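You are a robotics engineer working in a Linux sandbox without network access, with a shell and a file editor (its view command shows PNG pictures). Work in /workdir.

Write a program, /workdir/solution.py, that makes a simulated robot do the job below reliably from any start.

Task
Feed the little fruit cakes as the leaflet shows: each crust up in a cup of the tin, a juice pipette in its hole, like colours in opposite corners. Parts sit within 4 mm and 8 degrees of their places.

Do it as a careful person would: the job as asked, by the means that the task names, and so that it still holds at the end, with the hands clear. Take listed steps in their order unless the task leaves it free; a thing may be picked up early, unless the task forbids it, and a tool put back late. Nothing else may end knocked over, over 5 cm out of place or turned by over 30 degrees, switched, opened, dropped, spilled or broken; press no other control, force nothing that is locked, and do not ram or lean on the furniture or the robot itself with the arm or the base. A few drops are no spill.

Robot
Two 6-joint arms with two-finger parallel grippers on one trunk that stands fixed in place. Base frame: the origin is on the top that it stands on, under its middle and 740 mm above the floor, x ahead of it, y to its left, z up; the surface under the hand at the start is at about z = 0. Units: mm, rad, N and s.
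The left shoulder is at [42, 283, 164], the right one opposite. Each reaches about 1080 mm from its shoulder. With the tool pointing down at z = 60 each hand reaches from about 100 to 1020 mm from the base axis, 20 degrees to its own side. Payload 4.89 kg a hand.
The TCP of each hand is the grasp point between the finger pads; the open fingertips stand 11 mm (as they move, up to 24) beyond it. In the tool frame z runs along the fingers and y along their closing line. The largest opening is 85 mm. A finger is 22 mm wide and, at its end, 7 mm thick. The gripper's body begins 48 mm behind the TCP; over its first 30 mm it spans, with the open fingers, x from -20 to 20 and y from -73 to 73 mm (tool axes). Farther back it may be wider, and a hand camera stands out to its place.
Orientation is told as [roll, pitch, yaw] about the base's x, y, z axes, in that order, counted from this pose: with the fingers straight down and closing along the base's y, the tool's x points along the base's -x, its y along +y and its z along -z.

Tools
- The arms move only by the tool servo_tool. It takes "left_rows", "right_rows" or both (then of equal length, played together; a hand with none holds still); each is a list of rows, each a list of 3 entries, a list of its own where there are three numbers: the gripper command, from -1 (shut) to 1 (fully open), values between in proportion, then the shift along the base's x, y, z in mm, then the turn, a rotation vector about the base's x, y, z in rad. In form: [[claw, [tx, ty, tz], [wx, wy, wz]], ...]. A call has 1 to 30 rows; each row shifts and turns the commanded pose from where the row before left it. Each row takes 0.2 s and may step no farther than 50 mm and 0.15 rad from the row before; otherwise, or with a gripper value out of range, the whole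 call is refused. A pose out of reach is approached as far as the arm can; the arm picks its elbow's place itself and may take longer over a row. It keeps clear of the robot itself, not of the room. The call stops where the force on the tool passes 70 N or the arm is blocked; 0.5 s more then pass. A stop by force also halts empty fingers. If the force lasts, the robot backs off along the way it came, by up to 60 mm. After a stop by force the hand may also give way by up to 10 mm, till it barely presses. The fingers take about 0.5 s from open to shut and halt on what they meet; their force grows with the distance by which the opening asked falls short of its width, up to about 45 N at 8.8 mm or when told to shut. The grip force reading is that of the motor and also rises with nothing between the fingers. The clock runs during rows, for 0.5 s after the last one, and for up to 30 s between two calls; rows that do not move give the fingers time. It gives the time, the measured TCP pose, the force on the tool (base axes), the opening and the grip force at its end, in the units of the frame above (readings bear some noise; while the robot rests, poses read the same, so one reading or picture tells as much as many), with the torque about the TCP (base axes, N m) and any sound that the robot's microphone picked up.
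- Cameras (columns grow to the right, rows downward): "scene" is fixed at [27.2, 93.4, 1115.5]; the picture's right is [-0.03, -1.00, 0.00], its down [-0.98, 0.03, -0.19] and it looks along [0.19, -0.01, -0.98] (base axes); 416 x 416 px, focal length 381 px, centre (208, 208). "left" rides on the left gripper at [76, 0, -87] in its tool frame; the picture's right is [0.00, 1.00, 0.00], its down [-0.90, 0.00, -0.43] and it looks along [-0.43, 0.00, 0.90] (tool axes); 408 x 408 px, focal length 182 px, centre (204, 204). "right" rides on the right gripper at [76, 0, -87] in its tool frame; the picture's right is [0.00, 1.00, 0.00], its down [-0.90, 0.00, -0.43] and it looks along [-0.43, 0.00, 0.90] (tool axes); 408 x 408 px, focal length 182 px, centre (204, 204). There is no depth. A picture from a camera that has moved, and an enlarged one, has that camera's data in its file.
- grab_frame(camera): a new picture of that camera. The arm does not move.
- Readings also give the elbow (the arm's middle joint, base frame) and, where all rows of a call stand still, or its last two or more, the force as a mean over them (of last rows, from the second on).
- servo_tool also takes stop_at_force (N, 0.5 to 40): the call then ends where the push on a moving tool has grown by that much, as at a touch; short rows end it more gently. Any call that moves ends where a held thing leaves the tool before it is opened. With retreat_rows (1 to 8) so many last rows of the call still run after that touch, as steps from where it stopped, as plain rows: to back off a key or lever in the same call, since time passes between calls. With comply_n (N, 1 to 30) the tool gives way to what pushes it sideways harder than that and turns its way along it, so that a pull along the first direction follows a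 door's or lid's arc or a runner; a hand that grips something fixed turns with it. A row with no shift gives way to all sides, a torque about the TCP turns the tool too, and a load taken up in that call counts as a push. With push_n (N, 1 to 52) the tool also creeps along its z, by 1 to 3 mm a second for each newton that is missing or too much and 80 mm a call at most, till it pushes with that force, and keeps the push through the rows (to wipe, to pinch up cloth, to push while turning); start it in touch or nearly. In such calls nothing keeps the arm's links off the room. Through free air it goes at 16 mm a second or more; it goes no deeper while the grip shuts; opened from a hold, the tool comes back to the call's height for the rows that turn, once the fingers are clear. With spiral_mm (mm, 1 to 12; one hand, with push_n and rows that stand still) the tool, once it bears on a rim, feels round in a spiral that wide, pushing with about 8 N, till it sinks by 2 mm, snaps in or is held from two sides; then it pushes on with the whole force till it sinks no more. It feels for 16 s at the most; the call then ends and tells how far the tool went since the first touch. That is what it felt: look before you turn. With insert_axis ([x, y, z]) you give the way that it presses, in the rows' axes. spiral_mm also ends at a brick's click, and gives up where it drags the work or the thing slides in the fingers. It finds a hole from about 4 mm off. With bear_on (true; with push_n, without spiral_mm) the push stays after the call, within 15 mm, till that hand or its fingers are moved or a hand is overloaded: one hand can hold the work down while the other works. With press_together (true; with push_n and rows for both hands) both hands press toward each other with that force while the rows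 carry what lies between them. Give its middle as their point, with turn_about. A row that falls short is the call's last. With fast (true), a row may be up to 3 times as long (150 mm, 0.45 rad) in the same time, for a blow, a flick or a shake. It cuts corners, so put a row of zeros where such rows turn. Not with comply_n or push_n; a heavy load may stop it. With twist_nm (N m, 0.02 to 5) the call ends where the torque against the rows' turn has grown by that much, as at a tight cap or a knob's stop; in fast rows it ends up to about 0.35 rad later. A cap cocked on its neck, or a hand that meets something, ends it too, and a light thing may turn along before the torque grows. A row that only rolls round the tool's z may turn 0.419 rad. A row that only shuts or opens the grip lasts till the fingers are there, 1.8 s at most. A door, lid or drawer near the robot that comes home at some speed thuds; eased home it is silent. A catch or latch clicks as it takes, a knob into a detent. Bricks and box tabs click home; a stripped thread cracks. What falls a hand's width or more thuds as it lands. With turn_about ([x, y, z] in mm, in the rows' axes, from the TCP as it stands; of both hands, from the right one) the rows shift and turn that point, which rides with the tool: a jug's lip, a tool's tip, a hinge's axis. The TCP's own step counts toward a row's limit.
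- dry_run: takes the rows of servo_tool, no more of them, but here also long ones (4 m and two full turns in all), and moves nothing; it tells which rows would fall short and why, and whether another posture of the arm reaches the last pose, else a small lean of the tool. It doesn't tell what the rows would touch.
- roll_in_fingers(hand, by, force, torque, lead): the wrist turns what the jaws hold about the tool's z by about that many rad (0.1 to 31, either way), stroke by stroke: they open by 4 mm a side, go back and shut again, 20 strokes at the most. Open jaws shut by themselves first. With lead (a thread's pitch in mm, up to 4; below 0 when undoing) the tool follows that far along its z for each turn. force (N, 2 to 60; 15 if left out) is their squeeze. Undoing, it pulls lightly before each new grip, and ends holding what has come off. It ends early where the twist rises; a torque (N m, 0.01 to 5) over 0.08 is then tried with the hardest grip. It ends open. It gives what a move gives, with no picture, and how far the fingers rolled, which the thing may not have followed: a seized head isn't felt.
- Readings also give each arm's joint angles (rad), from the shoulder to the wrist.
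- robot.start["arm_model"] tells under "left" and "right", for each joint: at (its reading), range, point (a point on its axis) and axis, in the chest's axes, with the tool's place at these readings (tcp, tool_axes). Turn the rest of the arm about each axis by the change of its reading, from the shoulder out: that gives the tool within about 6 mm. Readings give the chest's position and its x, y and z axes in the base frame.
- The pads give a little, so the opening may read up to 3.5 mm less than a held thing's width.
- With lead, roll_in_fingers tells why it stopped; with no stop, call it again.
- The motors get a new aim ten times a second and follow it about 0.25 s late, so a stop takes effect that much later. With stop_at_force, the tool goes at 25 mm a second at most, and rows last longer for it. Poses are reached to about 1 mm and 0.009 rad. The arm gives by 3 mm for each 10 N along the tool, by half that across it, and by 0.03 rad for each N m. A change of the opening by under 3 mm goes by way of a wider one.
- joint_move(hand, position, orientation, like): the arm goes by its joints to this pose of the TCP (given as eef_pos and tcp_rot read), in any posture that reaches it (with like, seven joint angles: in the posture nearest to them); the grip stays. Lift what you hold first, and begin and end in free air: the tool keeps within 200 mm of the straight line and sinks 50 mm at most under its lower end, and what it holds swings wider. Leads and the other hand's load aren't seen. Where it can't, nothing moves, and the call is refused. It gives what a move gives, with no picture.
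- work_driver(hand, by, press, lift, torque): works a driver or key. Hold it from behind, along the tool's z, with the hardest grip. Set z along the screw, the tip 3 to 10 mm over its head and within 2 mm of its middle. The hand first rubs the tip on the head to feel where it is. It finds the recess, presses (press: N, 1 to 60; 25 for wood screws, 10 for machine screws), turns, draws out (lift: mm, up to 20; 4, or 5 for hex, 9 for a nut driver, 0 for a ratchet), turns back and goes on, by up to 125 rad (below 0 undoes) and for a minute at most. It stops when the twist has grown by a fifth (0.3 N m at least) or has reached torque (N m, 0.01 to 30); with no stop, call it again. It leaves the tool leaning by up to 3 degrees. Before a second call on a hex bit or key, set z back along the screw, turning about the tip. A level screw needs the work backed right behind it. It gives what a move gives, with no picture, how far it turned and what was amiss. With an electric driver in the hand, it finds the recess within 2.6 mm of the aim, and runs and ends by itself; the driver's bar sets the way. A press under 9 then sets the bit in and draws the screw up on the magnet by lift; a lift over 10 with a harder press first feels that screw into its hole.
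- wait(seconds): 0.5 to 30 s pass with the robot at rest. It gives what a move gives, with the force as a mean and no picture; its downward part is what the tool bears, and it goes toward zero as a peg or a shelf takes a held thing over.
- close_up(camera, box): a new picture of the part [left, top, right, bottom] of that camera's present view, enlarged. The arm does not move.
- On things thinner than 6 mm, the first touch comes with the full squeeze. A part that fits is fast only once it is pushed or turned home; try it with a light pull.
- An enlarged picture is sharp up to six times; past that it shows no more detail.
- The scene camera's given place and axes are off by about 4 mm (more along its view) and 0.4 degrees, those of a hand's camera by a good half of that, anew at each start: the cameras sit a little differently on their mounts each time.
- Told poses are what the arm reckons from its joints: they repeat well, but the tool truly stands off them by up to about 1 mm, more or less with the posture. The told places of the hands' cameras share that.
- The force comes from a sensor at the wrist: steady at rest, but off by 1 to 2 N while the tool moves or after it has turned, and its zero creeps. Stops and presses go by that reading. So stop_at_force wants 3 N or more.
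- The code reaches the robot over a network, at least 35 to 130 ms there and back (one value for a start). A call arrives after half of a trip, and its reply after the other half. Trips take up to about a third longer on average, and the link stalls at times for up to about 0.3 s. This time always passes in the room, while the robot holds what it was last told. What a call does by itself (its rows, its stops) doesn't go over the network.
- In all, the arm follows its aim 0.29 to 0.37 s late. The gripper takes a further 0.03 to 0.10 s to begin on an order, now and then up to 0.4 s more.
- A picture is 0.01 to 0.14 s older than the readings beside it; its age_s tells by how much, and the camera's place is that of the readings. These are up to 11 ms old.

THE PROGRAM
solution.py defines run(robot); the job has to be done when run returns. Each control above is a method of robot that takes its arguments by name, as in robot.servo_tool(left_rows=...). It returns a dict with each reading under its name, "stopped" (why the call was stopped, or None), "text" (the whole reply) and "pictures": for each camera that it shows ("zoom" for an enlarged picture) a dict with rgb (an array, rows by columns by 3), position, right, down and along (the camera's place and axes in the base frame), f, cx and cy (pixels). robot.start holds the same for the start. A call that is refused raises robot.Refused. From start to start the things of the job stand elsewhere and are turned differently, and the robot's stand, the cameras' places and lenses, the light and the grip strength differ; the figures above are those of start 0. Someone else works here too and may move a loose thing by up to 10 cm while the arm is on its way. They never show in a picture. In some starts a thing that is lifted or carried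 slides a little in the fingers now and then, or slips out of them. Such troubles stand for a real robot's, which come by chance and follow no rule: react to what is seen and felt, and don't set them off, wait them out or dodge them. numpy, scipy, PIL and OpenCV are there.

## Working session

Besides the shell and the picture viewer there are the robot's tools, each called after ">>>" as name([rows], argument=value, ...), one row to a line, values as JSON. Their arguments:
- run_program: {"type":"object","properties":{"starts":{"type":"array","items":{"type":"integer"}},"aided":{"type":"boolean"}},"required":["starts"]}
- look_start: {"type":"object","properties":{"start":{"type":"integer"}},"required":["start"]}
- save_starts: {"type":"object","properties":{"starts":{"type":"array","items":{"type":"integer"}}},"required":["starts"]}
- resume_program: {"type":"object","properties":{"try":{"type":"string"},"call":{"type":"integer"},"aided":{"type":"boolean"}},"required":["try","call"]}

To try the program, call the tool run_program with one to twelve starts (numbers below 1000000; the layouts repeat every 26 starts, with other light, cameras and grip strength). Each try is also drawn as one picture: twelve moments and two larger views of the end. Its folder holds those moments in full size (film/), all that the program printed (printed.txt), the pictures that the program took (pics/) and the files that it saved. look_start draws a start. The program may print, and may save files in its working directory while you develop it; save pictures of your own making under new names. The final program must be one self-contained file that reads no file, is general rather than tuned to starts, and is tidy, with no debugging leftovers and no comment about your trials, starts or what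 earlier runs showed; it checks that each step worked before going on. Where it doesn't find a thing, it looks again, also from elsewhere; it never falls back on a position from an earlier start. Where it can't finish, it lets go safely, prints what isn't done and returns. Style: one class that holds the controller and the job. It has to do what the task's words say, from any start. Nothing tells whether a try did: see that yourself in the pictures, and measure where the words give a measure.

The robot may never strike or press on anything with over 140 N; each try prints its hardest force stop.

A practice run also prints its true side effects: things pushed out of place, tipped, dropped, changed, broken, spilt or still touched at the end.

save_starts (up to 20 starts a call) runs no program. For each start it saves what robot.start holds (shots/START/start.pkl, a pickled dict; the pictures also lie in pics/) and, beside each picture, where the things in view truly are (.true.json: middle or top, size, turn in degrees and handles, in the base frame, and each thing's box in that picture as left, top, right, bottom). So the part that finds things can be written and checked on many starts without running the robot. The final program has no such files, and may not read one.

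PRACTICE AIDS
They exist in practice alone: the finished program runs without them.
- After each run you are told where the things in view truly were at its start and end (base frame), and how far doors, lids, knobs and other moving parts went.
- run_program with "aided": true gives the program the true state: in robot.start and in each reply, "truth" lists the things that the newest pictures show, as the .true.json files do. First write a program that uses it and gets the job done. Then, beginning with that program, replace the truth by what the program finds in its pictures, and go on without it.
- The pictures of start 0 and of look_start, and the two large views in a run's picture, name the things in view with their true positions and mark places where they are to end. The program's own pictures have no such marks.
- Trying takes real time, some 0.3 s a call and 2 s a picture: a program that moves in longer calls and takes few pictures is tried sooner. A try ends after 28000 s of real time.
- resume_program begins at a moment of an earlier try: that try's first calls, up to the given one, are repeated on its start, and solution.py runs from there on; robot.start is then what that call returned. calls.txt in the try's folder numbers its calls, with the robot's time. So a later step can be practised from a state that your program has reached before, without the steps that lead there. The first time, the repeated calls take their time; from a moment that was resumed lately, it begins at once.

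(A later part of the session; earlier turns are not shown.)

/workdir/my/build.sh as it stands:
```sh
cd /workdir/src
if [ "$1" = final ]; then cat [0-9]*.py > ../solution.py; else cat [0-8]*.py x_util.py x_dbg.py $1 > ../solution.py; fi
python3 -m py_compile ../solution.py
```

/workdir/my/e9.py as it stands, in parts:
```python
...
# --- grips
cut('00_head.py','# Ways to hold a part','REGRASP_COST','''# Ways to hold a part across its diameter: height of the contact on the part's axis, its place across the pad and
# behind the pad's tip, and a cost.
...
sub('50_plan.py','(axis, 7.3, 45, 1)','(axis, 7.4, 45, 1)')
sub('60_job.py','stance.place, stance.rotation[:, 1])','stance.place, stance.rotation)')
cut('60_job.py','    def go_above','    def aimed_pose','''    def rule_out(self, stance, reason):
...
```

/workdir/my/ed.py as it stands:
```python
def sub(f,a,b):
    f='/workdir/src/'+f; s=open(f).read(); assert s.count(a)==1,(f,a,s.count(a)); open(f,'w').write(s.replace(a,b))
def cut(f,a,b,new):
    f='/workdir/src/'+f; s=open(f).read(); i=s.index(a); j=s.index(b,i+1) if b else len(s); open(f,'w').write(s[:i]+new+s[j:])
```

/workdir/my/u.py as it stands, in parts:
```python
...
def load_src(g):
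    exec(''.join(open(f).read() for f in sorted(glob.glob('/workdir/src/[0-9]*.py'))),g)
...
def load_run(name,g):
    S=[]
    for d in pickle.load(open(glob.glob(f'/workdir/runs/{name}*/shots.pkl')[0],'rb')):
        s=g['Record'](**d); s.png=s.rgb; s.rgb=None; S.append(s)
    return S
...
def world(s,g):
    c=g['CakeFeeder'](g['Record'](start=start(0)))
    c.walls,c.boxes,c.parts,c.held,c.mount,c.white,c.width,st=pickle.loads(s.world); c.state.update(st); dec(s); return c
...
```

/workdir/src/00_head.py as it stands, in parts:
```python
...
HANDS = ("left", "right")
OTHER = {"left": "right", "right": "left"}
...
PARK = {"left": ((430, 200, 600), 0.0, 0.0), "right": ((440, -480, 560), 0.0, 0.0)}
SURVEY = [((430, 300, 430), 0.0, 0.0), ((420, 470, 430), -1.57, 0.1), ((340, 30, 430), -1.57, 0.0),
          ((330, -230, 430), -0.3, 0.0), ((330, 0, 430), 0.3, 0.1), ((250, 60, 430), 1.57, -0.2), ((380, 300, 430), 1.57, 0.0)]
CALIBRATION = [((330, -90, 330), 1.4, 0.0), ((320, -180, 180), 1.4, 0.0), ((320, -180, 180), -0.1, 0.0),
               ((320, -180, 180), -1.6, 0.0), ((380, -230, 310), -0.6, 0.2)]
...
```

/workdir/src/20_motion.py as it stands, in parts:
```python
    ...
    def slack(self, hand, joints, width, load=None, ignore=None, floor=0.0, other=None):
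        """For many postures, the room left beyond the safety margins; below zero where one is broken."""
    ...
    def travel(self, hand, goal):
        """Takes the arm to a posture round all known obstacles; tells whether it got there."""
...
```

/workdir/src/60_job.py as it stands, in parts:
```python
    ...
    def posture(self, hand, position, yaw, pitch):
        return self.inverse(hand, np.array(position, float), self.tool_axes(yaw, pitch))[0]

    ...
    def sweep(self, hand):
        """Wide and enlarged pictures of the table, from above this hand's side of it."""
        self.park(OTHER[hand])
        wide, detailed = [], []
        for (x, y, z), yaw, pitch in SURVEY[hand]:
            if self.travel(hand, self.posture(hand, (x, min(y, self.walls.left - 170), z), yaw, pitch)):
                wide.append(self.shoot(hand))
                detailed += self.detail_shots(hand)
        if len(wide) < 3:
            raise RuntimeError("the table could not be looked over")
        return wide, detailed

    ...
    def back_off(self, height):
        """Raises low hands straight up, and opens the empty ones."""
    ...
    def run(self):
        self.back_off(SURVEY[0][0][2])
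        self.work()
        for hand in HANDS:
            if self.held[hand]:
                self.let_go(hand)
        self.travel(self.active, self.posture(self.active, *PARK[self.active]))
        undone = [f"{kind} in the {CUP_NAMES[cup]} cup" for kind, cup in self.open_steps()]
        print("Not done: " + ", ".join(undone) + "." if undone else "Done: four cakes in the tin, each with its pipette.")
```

```bash
cd /workdir && cat src/30_camera.py src/35_calib.py src/50_plan.py
```

```text
    # ------------------------------------------------------------------ cameras

    def shoot(self, camera, box=None):
        """A new picture, or an enlarged part of it, with the robot's shape at that moment."""
        if box is None:
            picture = self.robot.grab_frame(camera=camera)["pictures"][camera]
        else:
            picture = self.robot.close_up(camera=camera, box=[int(edge) for edge in box])["pictures"]["zoom"]
        told_axes = Rotation.from_matrix(np.column_stack([picture[k] for k in ("right", "down", "along")]))
        shot = Record(camera=camera, rgb=np.ascontiguousarray(picture["rgb"]), f=picture["f"], masks={},
                      middle=np.array([picture["cx"], picture["cy"]]) - 0.5,
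                      told=(np.array(picture["position"], float), told_axes.as_matrix()),
                      robot=np.vstack([self.trunk_balls] + [self.standing_balls(hand) for hand in HANDS]))
        return self.mounted(shot, self.mount.get(camera, np.zeros(6)))

    def mounted(self, shot, mount):
        """Sets where the picture was taken from: the told place, corrected by the mount's error."""
        position, axes = shot.told
        shot.position, shot.axes = position + axes @ mount[:3], axes @ self.turn(mount[3:])
        return shot

    @staticmethod
    def project(shot, points):
        local = (points - shot.position) @ shot.axes
        return shot.middle + shot.f * local[..., :2] / np.maximum(local[..., 2:], 1.0)

    def rays(self, shot, pixels):
        flat = (np.asarray(pixels, float) - shot.middle) / shot.f
        return self.unit(flat @ shot.axes[:, :2].T + shot.axes[:, 2])

    def on_level(self, shot, pixels, height):
        rays = self.rays(shot, pixels)
        return shot.position + rays * (height - shot.position[2]) / np.minimum(rays[..., 2:], -1e-3)

    @staticmethod
    def behind(eye, points, balls, margin):
        """Which points the balls hide from the eye."""
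        offsets, centres = points - eye, balls[:, :3] - eye
        lengths = np.linalg.norm(offsets, axis=-1, keepdims=True)
        along = offsets / lengths @ centres.T
        nearest = np.clip(along, 0, lengths)
        squared = (centres ** 2).sum(axis=1) - 2 * nearest * along + nearest ** 2
        return ((squared < (balls[:, 3] + margin) ** 2) & (along > 20)).any(axis=-1)

    @staticmethod
    def behind_box(eye, points, box, margin):
        """Which points a box hides from the eye."""
        start, way = (eye - box.centre) @ box.axes, (points - eye) @ box.axes + 1e-9
        shares = np.stack([(side * (box.half + margin) - start) / way for side in (-1, 1)])
        return np.maximum(shares.min(axis=0).max(axis=-1), 0) < np.minimum(shares.max(axis=0).min(axis=-1), 1)

    def in_view(self, shot, points, margin=4.0):
        pixels = self.project(shot, points)
        inside = ((pixels > 1) & (pixels < np.array(shot.rgb.shape[1::-1]) - 2)).all(axis=-1)
        if "leaflet" in self.boxes:
            inside &= ~self.behind_box(shot.position, points, self.boxes["leaflet"], 3.0)
        return inside & ~self.behind(shot.position, points, shot.robot, margin)

    def sample(self, shot, image, points):
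        """Values of an image of this shot at a two-dimensional array of points."""
        pixels = self.project(shot, points).astype(np.float32)
        return cv2.remap(image, pixels[..., 0], pixels[..., 1], cv2.INTER_LINEAR, borderMode=cv2.BORDER_REPLICATE)

    @staticmethod
    def grid(low, high, step, height):
        x, y = np.meshgrid(np.arange(low[0], high[0], step), np.arange(low[1], high[1], step), indexing="ij")
        return np.stack([x, y, np.full(x.shape, float(height))], axis=-1)

    def grid_in_view(self, shot, grid):
        """Which points of a grid near the table top the shot shows."""
        key = ("in view", "leaflet" in self.boxes)
        if key not in shot.masks:
            rows, columns = shot.rgb.shape[:2]
            pixels = np.stack(np.meshgrid(np.arange(2, columns, 4), np.arange(2, rows, 4)), axis=-1)
            seen = self.in_view(shot, self.on_level(shot, pixels, 20)).astype(np.uint8)
            seen[[0, -1]] = seen[:, [0, -1]] = 0
            shot.masks[key] = cv2.resize(seen, (columns, rows), interpolation=cv2.INTER_NEAREST)
        return self.sample(shot, shot.masks[key], grid) > 0

    def camera_now(self, hand):
        position, rotation = self.pose(hand)
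        picture = self.robot.start["pictures"][hand]
        view = Record(told=(position + rotation @ CAMERA_PLACE, rotation @ CAMERA_AXES), f=picture["f"],
                      middle=np.array([picture["cx"], picture["cy"]]), size=picture["rgb"].shape[0])
        return self.mounted(view, self.mount[hand])

    def zoom(self, hand, point, radius):
        """An enlarged picture of a ball of space, from where the hand is."""
        view = self.camera_now(hand)
        corners = self.project(view, point + radius * np.vstack([view.axes.T, -view.axes.T]))
        side = int(np.clip(np.ptp(corners, axis=0).max(), view.size / 6, view.size))
        corner = np.clip(np.round(self.project(view, point) - side / 2), 0, view.size - side)
        return self.shoot(hand, [*corner, *(corner + side)] if side < 0.9 * view.size else None)

    def effort(self, hand, joints):
        return np.linalg.norm((joints - self.joints(hand)) * JOINT_WEIGHT, axis=-1)

    def sight_is_free(self, hand, joints, eye, point, radius, ignore):
        """Whether nothing known would stand between the eye and a ball of space."""
        line = self.unit(point - eye)
        across = np.linalg.svd(line[None])[2][1:]
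        targets = point - radius * line + radius * np.vstack([across, -across, np.zeros(3)])
        balls = [self.standing_balls(hand, joints), self.standing_balls(OTHER[hand]), self.trunk_balls]
        if self.behind(eye, targets, np.vstack(balls), 5.0).any():
            return False
        points = np.linspace(0.75 * targets + 0.25 * targets[-1], eye, 40).reshape(-1, 3)
        return (all(self.box_distance(box, points).min() > -3 for box in self.boxes.values())
                and all(self.part_distance(part, points).min() > -3 for part in self.parts if part is not ignore))

    def look_at(self, hand, point, radius, earlier=(), distance=210.0, ignore=None):
        """Takes the camera to a slanting view of a point, unlike the earlier ones; returns the picture or None."""
        leans = [(0, 0), (-0.4, 0), (0.4, 0), (0, -0.45), (0, 0.45)]
        rotations = np.array([self.tool_axes(yaw, *lean) for yaw in np.radians(range(0, 360, 30)) for lean in leans])
        sights = self.unit([[-0.3, 0, 1], [0.0, 0, 1], [-0.2, 0.45, 1], [-0.2, -0.45, 1]])
        sights = np.vstack([sights * distance, sights * distance * 1.5])
        sights, rotations = np.tile(sights, (len(rotations), 1)), np.repeat(rotations, len(sights), axis=0)
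        eyes = point - np.einsum("nij,nj->ni", rotations, sights)
        joints = self.inverse(hand, eyes - rotations @ CAMERA_PLACE, rotations)
        towards = self.unit(eyes - point)
        cost = (self.effort(hand, joints) + 900 * np.abs(np.arccos(np.minimum(towards[:, 2], 1)) - 0.6)
                + 2 * np.linalg.norm(sights, axis=1))
        for shot in earlier:
            cost += 1500 * np.maximum(0.85 - np.linalg.norm(towards - self.unit(shot.position - point), axis=1), 0)
        cost[self.slack(hand, joints, self.width[hand], self.held[hand], floor=TRAVEL_FLOOR) < 12] = np.inf
        choices = (index for index in np.argsort(cost)[:np.isfinite(cost).sum()]
                   if self.sight_is_free(hand, joints[index], eyes[index], point, 0.6 * radius, ignore))
        for index in itertools.islice(choices, 3):
            if self.travel(hand, joints[index]):
                return self.zoom(hand, point, radius)
        return None

    def table_matches(self, first, second, grid):
        """Pixels of two shots that show the same specks of the table top."""
        patch, search, flat, usable = 12, 12, [], True
        for shot in (first, second):
            grey = cv2.cvtColor(shot.rgb, cv2.COLOR_RGB2GRAY).astype(np.float32)
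            grey = np.log(self.sample(shot, grey, grid) + 15)
            flat.append(cv2.GaussianBlur(grey, (0, 0), 1.0) - cv2.GaussianBlur(grey, (0, 0), 4))
            usable = usable & self.grid_in_view(shot, grid) & (self.sample(shot, self.mask(shot, "table"), grid) > 0.5)
        usable = ndimage.minimum_filter(usable, 2 * patch + 9)
        pairs, wide = [], patch + search
        for i, j in itertools.product(*(range(wide, size - wide, patch) for size in grid.shape[:2])):
            if not usable[i, j]:
                continue
            match = cv2.matchTemplate(flat[1][i - wide:i + wide + 1, j - wide:j + wide + 1],
                                      flat[0][i - patch:i + patch + 1, j - patch:j + patch + 1], cv2.TM_CCOEFF_NORMED)
            a, b = np.unravel_index(match.argmax(), match.shape)
            if match[a, b] > 0.65:
                shift = np.append(self.peaks(np.stack([match[:, b], match[a]])) - search, 0)
                moved = grid[i, j] + shift * (grid[1, 0, 0] - grid[0, 0, 0])
                pairs.append([self.project(first, grid[i, j]), self.project(second, moved)])
        return np.reshape(pairs, (-1, 2, 2))

    @staticmethod
    def peaks(rows):
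        """Where each row has its maximum, to a fraction of a step."""
        index = np.clip(rows.argmax(axis=1), 1, rows.shape[1] - 2)
        before, at, after = (rows[np.arange(len(rows)), index + step] for step in (-1, 0, 1))
        return index + np.clip((after - before) / (2 * np.maximum(2 * at - before - after, 1e-9)), -1, 1)

    def fit_mount(self, hand, shots, spot):
        """Finds how the hand's camera sits on its mount, so that all shots agree about the table top."""
        grid = self.grid(spot[:2] - 270, spot[:2] + 270, 1.5, 0)

        def disagreement(mount):
            apart = [self.on_level(self.mounted(first, mount), pixels[:, 0], 0)
                     - self.on_level(self.mounted(second, mount), pixels[:, 1], 0) for first, second, pixels in pairs]
            return np.append(np.vstack(apart)[:, :2], mount * [0.1, 0.1, 0.1, 50, 50, 50])

        for _ in range(2):
            pairs = [(a, b, self.table_matches(a, b, grid)) for a, b in itertools.combinations(shots, 2)]
            fit = least_squares(disagreement, self.mount[hand], loss="soft_l1", f_scale=0.3, x_scale="jac")
            self.mount[hand] = fit.x
            for shot in shots:
                self.mounted(shot, fit.x)
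        return (np.abs(fit.fun) < 1).sum() > 100

    # ---------------------------------------------------------- choosing grasps

    def part_frames(self, axis, across, spins=(0.0,)):
        """Frames with z along an axis and y towards a direction, spun about that axis."""
        y = self.unit(across - axis * (axis @ across))
        return np.column_stack([np.cross(y, axis), y, axis]) @ self.turn(np.outer(spins, UP))

    def tool_poses(self, grip, part, like=None):
        """Tool poses that bring a part, held as in the grip, to this place: all round it, or the one like another."""
        if like is None:
            level = np.cross(UP, part.axis) if abs(part.axis[2]) < 0.98 else LEFT
            frames = self.part_frames(part.axis, level, np.radians(range(0, 360, 15)))
        else:
            frames = self.part_frames(part.axis, like @ grip.across)
        rotations = frames @ self.part_frames(grip.axis, grip.across)[0].T
        return part.centre - rotations @ grip.centre, rotations

    def grip(self, kind, axis, width, hold, seats):
        """A way to hold a part, told as its place in the tool frame; not every grip serves to seat it."""
        height, sideways, depth, cost = hold
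        return Record(kind=kind, centre=np.array([sideways, 0.0, self.fingertip(width) - depth]) - height * axis,
                      axis=axis, across=AHEAD if axis[1] else LEFT, squeeze=END_SQUEEZE if axis[1] else SQUEEZE,
                      width=width, seats=seats, cost=cost)

    def grips(self, kind):
        """Grips across the body and, to free a part that lies against something, on the stem or on both ends."""
        (radius, half_length), grips = SIZE[kind], []
        for angle in np.radians(range(-180, 180, 15)):
            axis = np.array([np.sin(angle), 0.0, -np.cos(angle)])
            for height, sideways, depth, cost in HOLDS[kind]:
                # A cake held off its middle tends to turn; a bulb that leans to the camera hides the stem from it.
                cost += 12 * abs(height * axis[0]) if kind == "cake" else 200 * (axis[0] > 0.1)
                grips.append(self.grip(kind, axis, 2 * radius, (height, sideways, depth, cost),
                                       seats=kind == "cake" or axis[0] < 0.3))
            if kind != "cake" and abs(axis[0]) > 0.8:
                grips += [self.grip(kind, axis, 4.0, (height, 0, 4, 400), seats=False) for height in (-15, -27)]
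        return grips + [self.grip(kind, axis, 2 * half_length, (0, sideways, 5, 500 + 30 * abs(sideways)), seats=False)
                        for axis in (LEFT, -LEFT) for sideways in (0, 4, -4, 7, -7)]

    @staticmethod
    def lean_cost(lean):
        return np.where(lean < MAX_LEAN, 250 * (lean + lean ** 2), np.inf)

    def stance(self, hand, grip, place, cost=0.0):
        """A hand that takes or leaves a part at one place. Its cost is an estimate till its pose is settled."""
        lean = abs(np.arccos(np.clip(-grip.axis[2], -1, 1)) - np.arccos(np.clip(place.axis[2], -1, 1)))
        return Record(hand=hand, grip=grip, place=place, fixed_cost=cost, cost=cost + 60 + float(self.lean_cost(lean)),
                      settled=False)

    def settle(self, stance, ignore):
        """Gives a stance its cheapest pose that is free all the way down, and the true cost."""
        hand, width = stance.hand, stance.grip.width
        parked = self.posture(OTHER[hand], *PARK[OTHER[hand]])
        positions, rotations = self.tool_poses(stance.grip, stance.place)
        rises = UP - rotations[:, :, 1] * rotations[:, 2:, 1]
        rises *= (HOVER - stance.place.centre[2]) / np.maximum(rises[:, 2:], 0.1)
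        failed = cdist(self.inverse(hand, positions, rotations), self.failed_postures[hand]) < 0.2
        least = (stance.fixed_cost + self.lean_cost(np.arccos(np.clip(-rotations[:, 2, 2], -1, 1)))
                 + 0.2 * self.effort(hand, self.inverse(hand, positions + rises, rotations)) + 1e3 * failed.sum(axis=1))
        least[np.abs(rotations[:, 2, 1]) > MAX_ROLL] = np.inf
        stance.settled, stance.cost = True, np.inf
        for play, penalty in PLAYS:
            play, cost = min(play, FULL_OPENING - width), least + penalty
            alive = np.flatnonzero(cost < stance.cost)
            for share, opening in ((0, width + play), (0, width), (0.2, width + play), (0.55, width + play),
                                   (1, FULL_OPENING)):
                if len(alive):
                    joints = self.inverse(hand, positions[alive] + share * rises[alive], rotations[alive])
                    room = self.slack(hand, joints, opening, ignore=ignore, other=parked)
                    cost[alive] += 8 * np.clip(10 - room, 0, 10)
                    alive = alive[(room > 3 * share) & (cost[alive] < stance.cost)]
            if len(alive):
                best = alive[cost[alive].argmin()]
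                vars(stance).update(cost=cost[best], position=positions[best], rotation=rotations[best],
                                    rise=rises[best], opening=width + play)

    def cheapest(self, plans, ignore=None):
        """The cheapest plan, a list of stances, that can be carried out; or None."""
        def total(plan):
            return sum(stance.cost for stance in plan)

        best, limit = None, np.inf
        for plan in sorted(plans, key=total):
            for stance in plan:
                if not stance.settled and total(plan) < limit:
                    self.settle(stance, ignore)
            if total(plan) < limit:
                best, limit = plan, total(plan)
        return best

    def free_spots(self, part):
        """A few roomy places on the table or the board where a part can be set down."""
        spots = self.grid((160, -440), (self.walls.back - 100, self.walls.left - 100), 20.0, 0).reshape(-1, 3)
        others = [other for other in self.parts if other is not part]
        fixed = np.vstack([self.trunk_balls] + [self.foot_balls(hand) for hand in HANDS])
        if "board" in self.boxes:
            board = self.boxes["board"]
            spots = np.vstack([spots, board.centre + self.grid((-30, -30), (31, 31), 30.0, board.half[2])
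                               .reshape(-1, 3) @ board.axes.T])
        points = spots + 12 * UP
        room = np.min([self.box_distance(box, points) + 1e3 * (name == "board") * (spots[:, 2] > 0)
                       for name, box in self.boxes.items()] + [self.part_distance(other, points) for other in others]
                      + [(cdist(points, fixed[:, :3]) - fixed[:, 3]).min(axis=1) - 70], axis=0)
        room[self.behind_box(np.array([0.0, 0.0, 100.0]), points, self.boxes["leaflet"], 20.0)] = 0
        merit = np.minimum(room, 110) - 0.08 * np.linalg.norm(spots - self.boxes["tin"].centre, axis=1)
        chosen = []
        for index in np.argsort(-merit):
            if room[index] > 55 and all(np.linalg.norm(spots[index] - spot) > 90 for spot, _ in chosen):
                chosen.append((spots[index], 3 * (110 - merit[index])))
        return chosen[:7]

    def regrasps(self, part):
        """Stances that take a part up from a resting place by a better grip; each bears the cost that remains."""
        level = [np.array([np.cos(yaw), np.sin(yaw), 0]) for yaw in np.radians(range(0, 360, 60))]
        if part.kind == "cake":
            rests = [(UP, 25.0, 0, 1), (-UP, 25.0, 135, 3)] + [(self.unit(a + 0.07 * UP), 26.3, 45, 2) for a in level]
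        else:
            rests = [(axis, 7.4, 45, 1) for axis in level]
        grips, spots, stances = sorted(self.grips(part.kind), key=lambda grip: grip.cost), self.free_spots(part), []
        for axis, height, angle, moves in rests:
            fitting = [grip for grip in grips if grip.seats and abs(grip.axis[2] + np.cos(np.radians(angle))) < 0.01]
            for spot, cost in spots:
                place = Record(kind=part.kind, centre=spot + height * UP, axis=axis, seat=None)
                stances += [self.stance(hand, grip, place, cost + moves * REGRASP_COST + self.change_cost(hand))
                            for hand in HANDS for grip in fitting[:2 if part.kind == "cake" else 8]]
        return stances

    def change_cost(self, hand):
        return 150 * (hand != self.active) + 200 * (hand not in self.calibrated)

    def deliveries(self, hand, grip, seat, regrasps):
        """Plans that leave a part, held in this grip, at its seat or at a resting place."""
        plans, puts = [[self.stance(hand, grip, seat)]] if seat and grip.seats else [], {}
        for regrasp in regrasps:
            if id(regrasp.place) not in puts:
                puts[id(regrasp.place)] = self.stance(hand, grip, regrasp.place)
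            plans.append([puts[id(regrasp.place)], regrasp])
        return [plan for plan in plans if plan[0].cost < np.inf]

    def plan_pick(self, part, seat):
        """A plan that takes a part to its seat, or else to a resting place; or None."""
        picks = [self.stance(hand, grip, part, grip.cost + self.change_cost(hand))
                 for hand in HANDS for grip in self.grips(part.kind)]

        def best(seat, regrasps):
            return self.cheapest([[pick] + plan for pick in picks if pick.cost < np.inf
                                  for plan in self.deliveries(pick.hand, pick.grip, seat, regrasps)], part)

        return best(seat, []) or best(None, self.regrasps(part))
```

```bash
cd /workdir && cat src/40_vision.py; cat my/ed.py my/lg src/h1.py src/x_util.py; cat my/u.py my/v3.py
```

```text
    # ---------------------------------------------------------- finding things

    def mask(self, shot, name):
        """How much each pixel looks like a material, from 0 to 1."""
        if shot.camera not in self.white:
            pixels = shot.rgb.reshape(-1, 3).astype(np.float32)
            pixels = pixels[np.ptp(pixels, axis=1) < 0.35 * pixels.max(axis=1)]
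            brightness = pixels.mean(axis=1)
            self.white[shot.camera] = np.median(pixels[brightness > 0.6 * np.percentile(brightness, 97)], axis=0)
        if name not in shot.masks:
            blur = 0.6 if shot.f < 400 else 1.0
            balanced = (cv2.GaussianBlur(shot.rgb.astype(np.float32), (0, 0), blur) + 2) / self.white[shot.camera]
            hue, saturation, value = cv2.split(cv2.cvtColor(balanced, cv2.COLOR_RGB2HSV))
            channels = ((hue + 180) % 360 - 180, saturation, value)
            shot.masks[name] = np.minimum.reduce([np.interp(channel, limits, (0, 1, 1, 0)) for channel, limits
                                                  in zip(channels, COLOURS[name]) if limits]).astype(np.float32)
        return shot.masks[name]

    def evidence(self, shots, names, grid):
        """For each material, the share of the shots that show it at each point of a grid."""
        seen = [self.grid_in_view(shot, grid) for shot in shots]
        count = np.maximum(np.sum(seen, axis=0), 1)
        return [(sum(view * self.sample(shot, self.mask(shot, name), grid) for shot, view in zip(shots, seen))
                 / count).astype(np.float32) for name in names]

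    @staticmethod
    def best_match(grid, terms, yaws, reach, allowed=True):
        """Place, yaw and score where weighted regions (weight, map, test in the thing's own axes) match best."""
        step = grid[1, 0, 0] - grid[0, 0, 0]
        x, y = np.mgrid[-(reach // step):reach // step + 1, -(reach // step):reach // step + 1] * step
        best = (None, 0.0, -np.inf)
        for yaw in yaws:
            u, v = np.cos(yaw) * x + np.sin(yaw) * y, np.cos(yaw) * y - np.sin(yaw) * x
            score = 0.0
            for weight, values, region in terms:
                kernel = region(u, v).astype(np.float32)
                score = score + weight * cv2.filter2D(values, -1, kernel / kernel.sum(), borderType=cv2.BORDER_CONSTANT)
            score = score * allowed
            if score.max() > best[2]:
                best = (grid[np.unravel_index(score.argmax(), score.shape)], yaw, score.max())
        return best

    def find_walls(self, shots):
        """The walls stand where the dark, speckled table top ends, ahead and to the left."""
        for shot in shots:
            grey = np.log(cv2.cvtColor(shot.rgb, cv2.COLOR_RGB2GRAY).astype(np.float32) + 10)
            specks = cv2.blur(np.abs(cv2.GaussianBlur(grey, (0, 0), 0.8) - cv2.GaussianBlur(grey, (0, 0), 2)), (5, 5))
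            dark = self.mask(shot, "table")
            shot.masks["speckled"] = dark * (specks > 0.45 * np.median(specks[:len(dark) // 2][dark[:len(dark) // 2] > 0.5]))
        grid = self.grid((50, -450), (900, 950), 4.0, 0)
        top = ndimage.binary_opening(cv2.blur(self.evidence(shots, ["speckled"], grid)[0], (3, 3)) > 0.6, iterations=2)
        ahead, left = grid[top.sum(axis=1) > 35, 0, 0], grid[0, top.sum(axis=0) > 45, 1]
        if len(ahead) and len(left):
            self.walls = Record(back=ahead.max(), left=left.max())

    def find_leaflet(self, shots):
        """Finds the leaflet by its white lower edge on the dark table."""
        known = self.boxes.pop("leaflet", None)
        grid = self.grid((200, -500), (self.walls.back, self.walls.left), 4.0, 0)
        white, = self.evidence(shots, ["white"], grid)
        half = LEAFLET_WIDTH / 2
        foot, yaw, score = self.best_match(grid, [
            (1.0, white, lambda u, v: (u > 0) & (u < 16) & (np.abs(v) < half)),
            (-0.8, white, lambda u, v: (u < 0) & (u > -16) & (np.abs(v) < half)),
            (0.2, white, lambda u, v: (u > 0) & (u < 16) & (np.abs(np.abs(v) - half + 12) < 12)),
            (-0.2, white, lambda u, v: (u > 0) & (u < 16) & (np.abs(np.abs(v) - half - 12) < 12))],
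            np.radians(np.arange(-40, 40, 1.0)), half + 30)
        if score > 0.45:
            axes = self.turn(yaw * UP) @ self.turn([0, -LEAFLET_SLOPE, 0])
            known = Record(centre=foot + axes[:, 0] * LEAFLET_HEIGHT / 2, axes=axes, margin=7.0,
                           half=np.array([LEAFLET_HEIGHT / 2 + 3, half + 6, 3.0]))
        if known is None:
            raise RuntimeError("the leaflet was not found")
        self.boxes["leaflet"] = known
        self.boxes.pop("unseen", None)

    def find_box(self, name, shots):
        """Finds the tin, the board or the rack; tells whether it did."""
        length, width, height = BOX_SIZE[name]
        grid = self.grid((-100, -520), (self.walls.back, self.walls.left), 4.0, height)
        white, wood = self.evidence(shots, ["white", "wood"], grid)

        def band(low, high):
            return lambda u, v: np.abs(np.maximum(np.abs(u) - length / 2, np.abs(v) - width / 2)
                                       - (low + high) / 2) < (high - low) / 2

        def from_cup(u, v):
            return np.hypot(np.abs(u) - CUP_OFFSET, np.abs(v) - CUP_OFFSET)

        terms = {"tin": [(1.0, white, lambda u, v: band(-90, -2)(u, v) & (from_cup(u, v) > 32)),
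                         (-0.8, white, lambda u, v: from_cup(u, v) < 25), (-0.4, white, band(2, 12))],
                 "board": [(0.6, white, band(-90, -8)), (0.8, wood, band(-7, 0)), (-0.5, white, band(0, 12))],
                 "rack": [(1.2, wood, band(-30, 0)), (-0.5, wood, band(0, 12))]}[name]
        yaws = np.radians(np.arange(-45, 45 if length == width else 135, 3.0))
        top, yaw, score = self.best_match(grid, terms, yaws, 140)
        box = Record(centre=top - UP * height / 2, axes=self.turn(yaw * UP), half=np.array(BOX_SIZE[name]) / 2,
                     margin=0.5 if name == "tin" else 1.5)
        if score < 0.4 or self.fit_box(box, shots, "white" if name == "tin" else "light") < 0.25:
            return False
        self.boxes[name] = box
        return True

    def find_part(self, kind, shots, mistaken):
        """The rough place of the body of a part not yet listed: where the most shots show its colour; or None."""
        radius, heights, needed = (30.0, (25, 45), 0.3) if kind == "cake" else (7.0, (8, 22, 36, 55, 73), 0.17)
        for shot in shots:
            shot.masks["new"] = self.mask(shot, kind).copy()
            rows, columns = np.indices(shot.rgb.shape[:2])
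            for part in self.parts + mistaken:
                (column, row), depth = self.project(shot, self.body(part)), (part.centre - shot.position) @ shot.axes[:, 2]
                size = shot.f * (SIZE[part.kind][0] + 15) / max(depth, 50)
                shot.masks["new"][np.hypot(columns - column, rows - row) < size] *= 0.45 * (part.kind != kind)
        grids = [self.grid(TABLE_CORNER, (self.walls.back, self.walls.left), 3.0, height) for height in heights]
        disc = (np.hypot(*np.mgrid[-10:11, -10:11]) * 3.0 <= radius).astype(np.float32)
        scores = np.array([cv2.filter2D(self.evidence(shots, ["new"], grid)[0], -1, disc / disc.sum())
                           for grid in grids])
        level, i, j = np.unravel_index(scores.argmax(), scores.shape)
        return grids[level][i, j] if scores.max() > needed else None

    @staticmethod
    def body(part):
        """The middle of a part's coloured body: the whole of a cake, the bulb of a pipette."""
        return part.centre + BODY_HEIGHT[part.kind] * part.axis

    @staticmethod
    def part_at(kind, body, axis, exact=False):
        return Record(kind=kind, centre=body - BODY_HEIGHT[kind] * axis, axis=axis, exact=exact)

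    # ------------------------------------------------------------ exact fitting

    def edge_offsets(self, shot, name, points, normals, reach):
        """How far (mm) the edge of a material lies outside each outline point; NaN where none shows."""
        scale = shot.f / ((points - shot.position) @ shot.axes[:, 2])
        step = max(reach / 12, 0.4 / np.median(scale))
        spread = np.arange(-18, 19) * step * scale[:, None]
        pixels = (self.project(shot, points)[:, None] + spread[..., None] * normals[:, None]).astype(np.float32)
        values = cv2.remap(self.mask(shot, name), pixels[..., 0], pixels[..., 1], cv2.INTER_LINEAR,
                           borderMode=cv2.BORDER_REPLICATE)
        drop = ndimage.correlate1d(values, [1 / 6] * 6 + [0] + [-1 / 6] * 6, axis=1)[:, 6:-6]
        strength = drop * (1 - 0.3 * np.linspace(-1, 1, drop.shape[1]) ** 2)
        if reach <= FINE_REACH:
            colours = cv2.remap(shot.rgb, pixels[..., 0], pixels[..., 1], cv2.INTER_LINEAR).astype(np.float32)
            slope = np.linalg.norm(ndimage.gaussian_filter1d(colours, 2.0, axis=1, order=1), axis=2)[:, 6:-6]
            strength = slope * np.clip(3 * drop / np.maximum(drop.max(axis=1, keepdims=True), 0.01), 0, 1)
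        return np.where(drop.max(axis=1) > 0.35, (self.peaks(strength) - 12) * step, np.nan)

    def edge_equations(self, shot, name, points, normals, reach, centre):
        """Rows that tie a small shift and turn of the points about the centre to the measured edge offsets."""
        if len(points) == 0:
            return np.zeros((0, 7))
        local = (points - shot.position) @ shot.axes
        pull = np.column_stack([normals, -(normals * local[:, :2]).sum(axis=1) / local[:, 2]]) @ shot.axes.T
        return np.column_stack([pull, np.cross(points - centre, pull),
                                self.edge_offsets(shot, name, points, normals, reach)])

    @staticmethod
    def solve_edges(equations, reach, sigma, drift):
        """The robust shift and turn for edge equations, held softly to where the fit began."""
        equations = equations[~np.isnan(equations[:, 6])]
        matrix, offsets, change = equations[:, :6], equations[:, 6], np.zeros(6)
        stiffness = (max(reach / 3, 1.0) / np.asarray(sigma)) ** 2
        for _ in range(5):
            weighted = matrix.T / (1 + ((offsets - matrix @ change) / (reach / 4)) ** 2)
            change = np.linalg.solve(weighted @ matrix + np.diag(stiffness), weighted @ offsets - stiffness * drift)
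        return change

    def fit_box(self, box, shots, name):
        """Lays the upper edge of a box on the shots; returns the share of its edge that agrees."""
        signs = np.array([[1, 0], [0, 1], [-1, 0], [0, -1]])
        outward = np.repeat(np.column_stack([signs, np.zeros(4)]), 20, axis=0)
        local = (outward + np.cross(UP, outward) * np.tile(np.linspace(-0.8, 0.8, 20), 4)[:, None] + UP) * box.half
        cakes = np.array([[*part.centre, 36.0] for part in self.parts if part.kind == "cake"]).reshape(-1, 4)
        for reach in (9.0, 5.0, 3.0):
            points, equations = box.centre + local @ box.axes.T, []
            along = np.cross(UP, outward) @ box.axes.T
            for shot in shots:
                normals = self.unit(self.project(shot, points + along) - self.project(shot, points)) @ [[0, 1], [-1, 0]]
                seen = self.in_view(shot, points) & ~self.behind(shot.position, points, cakes, 0.0)
                equations.append(self.edge_equations(shot, name, points[seen], normals[seen], reach, box.centre))
            equations = np.vstack(equations)
            change = self.solve_edges(equations, reach, [10, 10, 1e-4, 1e-6, 1e-6, 0.1], 0.0)
            box.centre, box.axes = box.centre + change[:3], self.turn(change[3:]) @ box.axes
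        return (np.abs(equations[:, 6]) < 1.5).sum() / max(len(equations), 30)

    def outline(self, shot, part, rings):
        """Points on the outline of a convex piece, their outward normals in the picture, and the outline itself."""
        across = np.linalg.svd(part.axis[None])[2][1:]
        angles = np.linspace(0, 2 * np.pi, 48, endpoint=False)
        circle = np.column_stack([np.cos(angles), np.sin(angles)]) @ across
        points = np.vstack([part.centre + height * part.axis + radius * circle for height, radius in rings])
        pixels = self.project(shot, points)
        order = cv2.convexHull(pixels.astype(np.float32), returnPoints=False)[:, 0]
        order = np.append(order, order[0])
        sides = np.diff(pixels[order], axis=0)
        walked = np.append(0, np.cumsum(np.linalg.norm(sides, axis=1)))
        stops = np.linspace(0, walked[-1], 72, endpoint=False)
        spaced = np.column_stack([np.interp(stops, walked, column) for column in points[order].T])
        normals = self.unit(sides[np.searchsorted(walked, stops, side="right") - 1]) @ [[0, -1], [1, 0]]
        return spaced, normals, pixels[order].astype(np.float32)

    def part_equations(self, shot, part, reach):
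        """Edge equations for the outline of a part, as far as nothing known hides it."""
        outlines = [self.outline(shot, part, rings) for _, rings in SHAPE[part.kind]]
        others = np.reshape([[*self.body(other), SIZE[other.kind][0]] for other in self.parts if other.exact
                             and np.linalg.norm(self.body(other) - self.body(part)) > 1.5 * SIZE[part.kind][0]], (-1, 4))
        equations = []
        for (name, _), (points, normals, hull) in zip(SHAPE[part.kind], outlines):
            seen = self.in_view(shot, points, 2.0) & ~self.behind(shot.position, points, others, 0.0)
            for box in self.boxes.values():
                if self.box_distance(box, part.centre) < 60:
                    seen &= ~self.behind_box(shot.position, points, box, -1.0)
            for other in (outline[2] for outline in outlines if outline[2] is not hull):
                seen &= [cv2.pointPolygonTest(other, pixel, True) < -2 for pixel in self.project(shot, points)]
            colour = "grape with sheen" if name == "grape" and not self.on_tin(part) else name
            equations.append(self.edge_equations(shot, colour, points[seen], normals[seen], reach, self.body(part)))
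        return np.vstack(equations)

    def load_equations(self, shot, part, reach):
        """Edge equations for a held part. A bulb mirrors the black gripper, so of a pipette the stem's ends count."""
        if part.kind == "cake":
            return self.edge_equations(shot, "cake", *self.outline(shot, part, CAKE)[:2], reach, part.centre)
        root = self.project(shot, part.centre)
        tipward = self.unit(self.project(shot, part.centre - part.axis) - root)
        points, normals, _ = self.outline(shot, part, STEM[:2])
        tip = np.resize(np.flatnonzero(normals @ tipward > 0), 36)
        rim, outward, _ = self.outline(shot, part, BULB[:2])
        aside = np.abs((self.project(shot, rim) - root) @ [tipward[1], -tipward[0]]) + 1e3 * (outward @ tipward < 0)
        neck = np.resize(np.argsort(aside)[:3], 30)
        return self.edge_equations(shot, "pale", np.vstack([points[tip], rim[neck]]),
                                   np.vstack([normals[tip], -outward[neck]]), reach, self.body(part))

    def fit_part(self, guess, shots, sigma=(20.0, 20.0, 20.0, 1.0), reach=12.0, in_hand=False):
        """Lays a part's outline on the shots; its quality is the share of the outline that agrees."""
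        part, measure = guess, self.load_equations if in_hand else self.part_equations
        reaches = [size for size in (12.0, 12.0, 8.0, 5.0, 5.0, 3.0, 3.0) if size <= reach] + [FINE_REACH] * 3
        for reach in reaches:
            equations = np.vstack([measure(shot, part, reach) for shot in shots])
            drift = np.append(self.body(part) - self.body(guess), np.cross(guess.axis, part.axis))
            equations[:, 3:6] -= np.outer(equations[:, 3:6] @ part.axis, part.axis)
            change = self.solve_edges(equations, reach, [*sigma, sigma[3], sigma[3]], drift)
            part = self.part_at(part.kind, self.body(part) + change[:3], self.turn(change[3:]) @ part.axis, exact=True)
        part.quality = np.nansum(np.exp(-(equations[:, 6] / 0.6) ** 2)) / max(len(equations), 30)
        return part

    def recognise(self, kind, shots, point):
        """The best fit of a part near a point, whichever way it stands or lies."""
        space = np.array([self.grid(point[:2] - 45, point[:2] + 46, 3.0, height) for height in range(0, 100, 3)])
        filled = np.min([self.sample(shot, self.mask(shot, kind), np.vstack(space)) for shot in shots], axis=0)
        filled = filled.reshape(space.shape[:3]) * (1 - np.linalg.norm((space - point)[..., :2], axis=-1) / 150)
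        for other in self.parts:
            if other.exact:
                filled[self.part_distance(other, space) < 2] = 0
        filled = ndimage.gaussian_filter(filled, 4.7 if kind == "cake" else 2.5, mode="constant")
        middle = space[np.unravel_index(filled.argmax(), filled.shape)]
        level = [np.array([np.cos(yaw), np.sin(yaw), 0]) for yaw in np.radians(range(0, 360, 45))]
        axes = [UP, -UP] + level + [self.unit(axis + UP) for axis in level[::2]]
        return max((self.fit_part(self.part_at(kind, middle, axis), shots, reach=12.0 if kind == "cake" else 8.0)
                    for axis in axes), key=lambda fit: fit.quality)


def sub(f,a,b):
    f='/workdir/src/'+f; s=open(f).read(); assert s.count(a)==1,(f,a,s.count(a)); open(f,'w').write(s.replace(a,b))
def cut(f,a,b,new):
    f='/workdir/src/'+f; s=open(f).read(); i=s.index(a); j=s.index(b,i+1) if b else len(s); open(f,'w').write(s[:i]+new+s[j:])
#!/bin/bash
grep -v "fit_box\|survey \[\|fit_mount" /workdir/runs/$1/log.txt | sed 's/ t[0-9][0-9]* */ /; s/-> None//; s/\[left\] *//; s/row [0-9]* (\(left\|right\) hand): the force on the tool changed by[a-z ]*/touch /; s/look_at_load/load/; s/\([ |-]\)0\./\1./g' | cut -c1-${2:-190}
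def hook(c):
    def go():
        c.back_off(430); c.park('right'); c.travel('left',c.posture('left',(400,250,430),0,0)); c.boxes={}; c.walls=Record(back=2000,left=2000)
        rs=np.random.default_rng(1); out=[]
        while len(out)<500:
            p=rs.uniform([-60,-350,15],[420,680,170]); R=c.tool_axes(rs.uniform(-3.14,3.14),rs.uniform(-1,1),rs.uniform(-.3,.3)); q=c.inverse('left',p,R)[0]
            if not 0<c.slack('left',q,75.)[0]: continue
            if c.slack('left',q,75.,floor=-500)[0]>30: continue
            qs=c.inverse('left',p+np.outer([30,60,90,120],UP),np.array([R]*4))
            if not (c.slack('left',qs,75.)>0).all(): continue
            path=c.plan_path('left',qs[-1])
            if path is None: continue
            n=27//(len(path)-1); Q=np.vstack([np.linspace(a,b,n+1)[1:] for a,b in zip(path,path[1:])]+[q])
            chain=[c.pose('left')]+list(zip(*c.forward('left',Q)))
            rows=[[0.75,list(map(float,b[0]-a[0])),list(map(float,c.turn_between(a[1],b[1])))] for a,b in zip(chain,chain[1:])]
            try: out.append((Q,c.robot.dry_run(left_rows=rows)['text']))
            except c.robot.Refused as e: log(e)
        pickle.dump(out,open('dry.pkl','wb'))
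    c.run=go

import pickle, time, traceback
np.set_printoptions(precision=2,suppress=True,linewidth=200)
LOG=[]
def log(*a):
    LOG.append(' '.join(str(x) for x in a)); open('log.txt','w').write('\n'.join(LOG)+'\n')
import pickle, numpy as np, cv2, json
np.set_printoptions(precision=2,suppress=True,linewidth=200)
def start(i): return pickle.load(open(f'/workdir/shots/{i}/start.pkl','rb'))
def proj(p,X):
    d=np.asarray(X,float)-p['position']; z=d@p['along']
    return np.stack([p['cx']+p['f']*(d@p['right'])/z, p['cy']+p['f']*(d@p['down'])/z],-1)
def ray(p,u,v): 
    d=p['along']+(u-p['cx'])/p['f']*p['right']+(v-p['cy'])/p['f']*p['down']; return d/np.linalg.norm(d)
def onz(p,u,v,z=0):
    d=ray(p,u,v); return p['position']+d*(z-p['position'][2])/d[2]
def rect(p,z,x0,x1,y0,y1,s):
    xs=np.arange(x1,x0,-s);ys=np.arange(y1,y0,-s)
    X=np.stack(list(np.meshgrid(xs,ys,indexing='ij'))+[np.full((len(xs),len(ys)),z)],-1)
    uv=proj(p,X).astype(np.float32)-0.5
    uv[(X-p['position'])@p['along']<1]=-9
    return cv2.remap(np.ascontiguousarray(p['rgb']),uv[...,0],uv[...,1],cv2.INTER_LINEAR)
def mont(ims,cols,name):
    ims=list(ims)
    while len(ims)%cols: ims.append(np.zeros_like(ims[0]))
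    cv2.imwrite(name,np.vstack([np.hstack(ims[i:i+cols]) for i in range(0,len(ims),cols)])[...,::-1])
import glob
def load_src(g):
    exec(''.join(open(f).read() for f in sorted(glob.glob('/workdir/src/[0-9]*.py'))),g)
def gam(a,g=0.7): return (255*(a/255.)**g).astype(np.uint8)

def load_run(name,g):
    S=[]
    for d in pickle.load(open(glob.glob(f'/workdir/runs/{name}*/shots.pkl')[0],'rb')):
        s=g['Record'](**d); s.png=s.rgb; s.rgb=None; S.append(s)
    return S
def dec(s):
    if s.rgb is None: s.rgb=cv2.imdecode(s.png,1)
    return s
def world(s,g):
    c=g['CakeFeeder'](g['Record'](start=start(0)))
    c.walls,c.boxes,c.parts,c.held,c.mount,c.white,c.width,st=pickle.loads(s.world); c.state.update(st); dec(s); return c
def draw(c,s,parts,g,size=400,txt=''):
    k=size/s.rgb.shape[0]; im=cv2.resize(gam(s.rgb),(size,size),interpolation=cv2.INTER_AREA)
    for f,col in zip(parts,[(0,255,0),(0,255,255),(255,0,255)]*9):
        for _,r in g['SHAPE'][f.kind]: cv2.polylines(im,[(((c.outline(s,f,r)[2]+.5)*k-.5)*16).astype(np.int32)],True,col,1,cv2.LINE_AA,4)
    cv2.putText(im,'%d %s'%(s.n,txt),(4,16),0,0.5,(255,255,0),1)
    return im
from u import *
import sys
load_src(globals()); G=globals(); ims=[]
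size=int(sys.argv[1]); cols=int(sys.argv[2])
for a in sys.argv[3:]:
    if '_' in a: S={s.n:s for s in load_run(a,G)}; continue
    lo,hi=map(int,(a+'-'+a).split('-')[:2])
    for n in sorted(k for k in S if lo<=k<=hi):
        s=S[n]; c=world(s,G); P=[p for p in c.parts if (p.centre-s.position)@s.axes[:,2]>30]
        for h,l in c.held.items():
            if l: p,R=c.pose(h); P=[Record(kind=l.kind,centre=p+R@l.centre,axis=R@l.axis)]+P
        ims.append(draw(c,s,P,G,size))
mont(ims,cols,'/tmp/a.png')
```

```bash
cd /workdir/my && cat > e10.py <<'EOF'
from ed import *
cut('00_head.py','SURVEY = [','CALIBRATION =','''SURVEY_HEIGHT = 430.0
SURVEY = {"left": [((430, 300), 0.0, 0.0), ((420, 470), -1.57, 0.1), ((340, 30), -1.57, 0.0), ((330, -230), -0.3, 0.0),
                   ((330, 0), 0.3, 0.1), ((250, 60), 1.57, -0.2), ((380, 300), 1.57, 0.0)],
          "right": [((380, -300), -1.57, 0.0), ((250, -60), -1.57, -0.2), ((340, -100), 1.57, 0.0),
                    ((430, -400), 0.0, 0.0), ((420, -600), 1.57, 0.1), ((380, -800), -1.57, 0.0),
                    ((380, -950), 0.0, 0.0)]}
''')
sub('60_job.py','''        for (x, y, z), yaw, pitch in SURVEY[hand]:
            if self.travel(hand, self.posture(hand, (x, min(y, self.walls.left - 170), z), yaw, pitch)):''','''        for (x, y), yaw, pitch in SURVEY[hand]:
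            if self.travel(hand, self.posture(hand, (x, min(y, self.walls.left - 170), SURVEY_HEIGHT), yaw, pitch)):''')
sub('60_job.py','self.back_off(SURVEY[0][0][2])','self.back_off(SURVEY_HEIGHT)')
EOF
python3 e10.py && bash build.sh && cat > t10.py <<'EOF'
from u import *
load_src(globals()); G=globals()
S=load_run('011_start32',G); c=world(S[40],G)
print(c.walls)
for h in HANDS:
    for (x,y),yaw,p in SURVEY[h]:
        q=c.posture(h,(x,y,430),yaw,p); print(h,x,y,yaw,q,c.slack(h,q,85.,other=c.posture(OTHER[h],*PARK[OTHER[h]])))
EOF
python3 t10.py; ls /workdir/runs; nproc
```

```text
namespace(back=np.float64(746.0), left=np.float64(562.0))
left 430 300 0.0 [-0.04 -0.27  1.59  1.32  1.57 -0.04] [52.92]
left 420 470 -1.57 [-0.45 -0.34  1.65  1.35  1.66 -2.02] [-37.74]
left 340 30 -1.57 [ 0.67 -0.05  1.41  1.36  1.57 -0.9 ] [66.18]
left 330 -230 -0.3 [0.99 0.57 0.61 1.18 1.57 0.69] [27.33]
left 330 0 0.3 [0.69 0.01 1.33 1.29 1.49 0.98] [70.01]
left 250 60 1.57 [ 0.83 -0.12  1.44  1.17  1.7   2.41] [41.]
left 380 300 1.57 [-0.04 -0.39  1.66  1.27  1.57  1.53] [53.56]
right 380 -300 -1.57 [-0.04 -0.39  1.66  1.27  1.57  1.53] [115.09]
right 250 -60 -1.57 [ 0.83 -0.12  1.44  1.17  1.7   2.41] [55.8]
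right 340 -100 1.57 [ 0.53 -0.18  1.52  1.34  1.57 -1.04] [72.43]
right 430 -400 0.0 [-0.32 -0.32  1.62  1.3   1.57 -0.32] [103.68]
right 420 -600 1.57 [-0.76 -0.27  1.61  1.41  1.64 -2.33] [116.98]
right 380 -800 -1.57 [-1.14 -0.01  1.37  1.36  1.57  0.43] [123.16]
right 380 -950 0.0 [-1.25  0.3   1.01  1.31  1.57 -1.25] [95.31]
003_start12
004_start3
005_start14
005_start20
005_start22
006_start9
007_start9
008_start35
008_start61
008_start7
009_start26
009_start29
009_start31
009_start32
009_start36
009_start37
009_start39
009_start41
009_start42
009_start44
009_start45
009_start48
010_start35
010_start39
011_start26
011_start29
011_start32
011_start36
011_start41
011_start9
012_start29
013_start29
014_start29
015_start29
2
```

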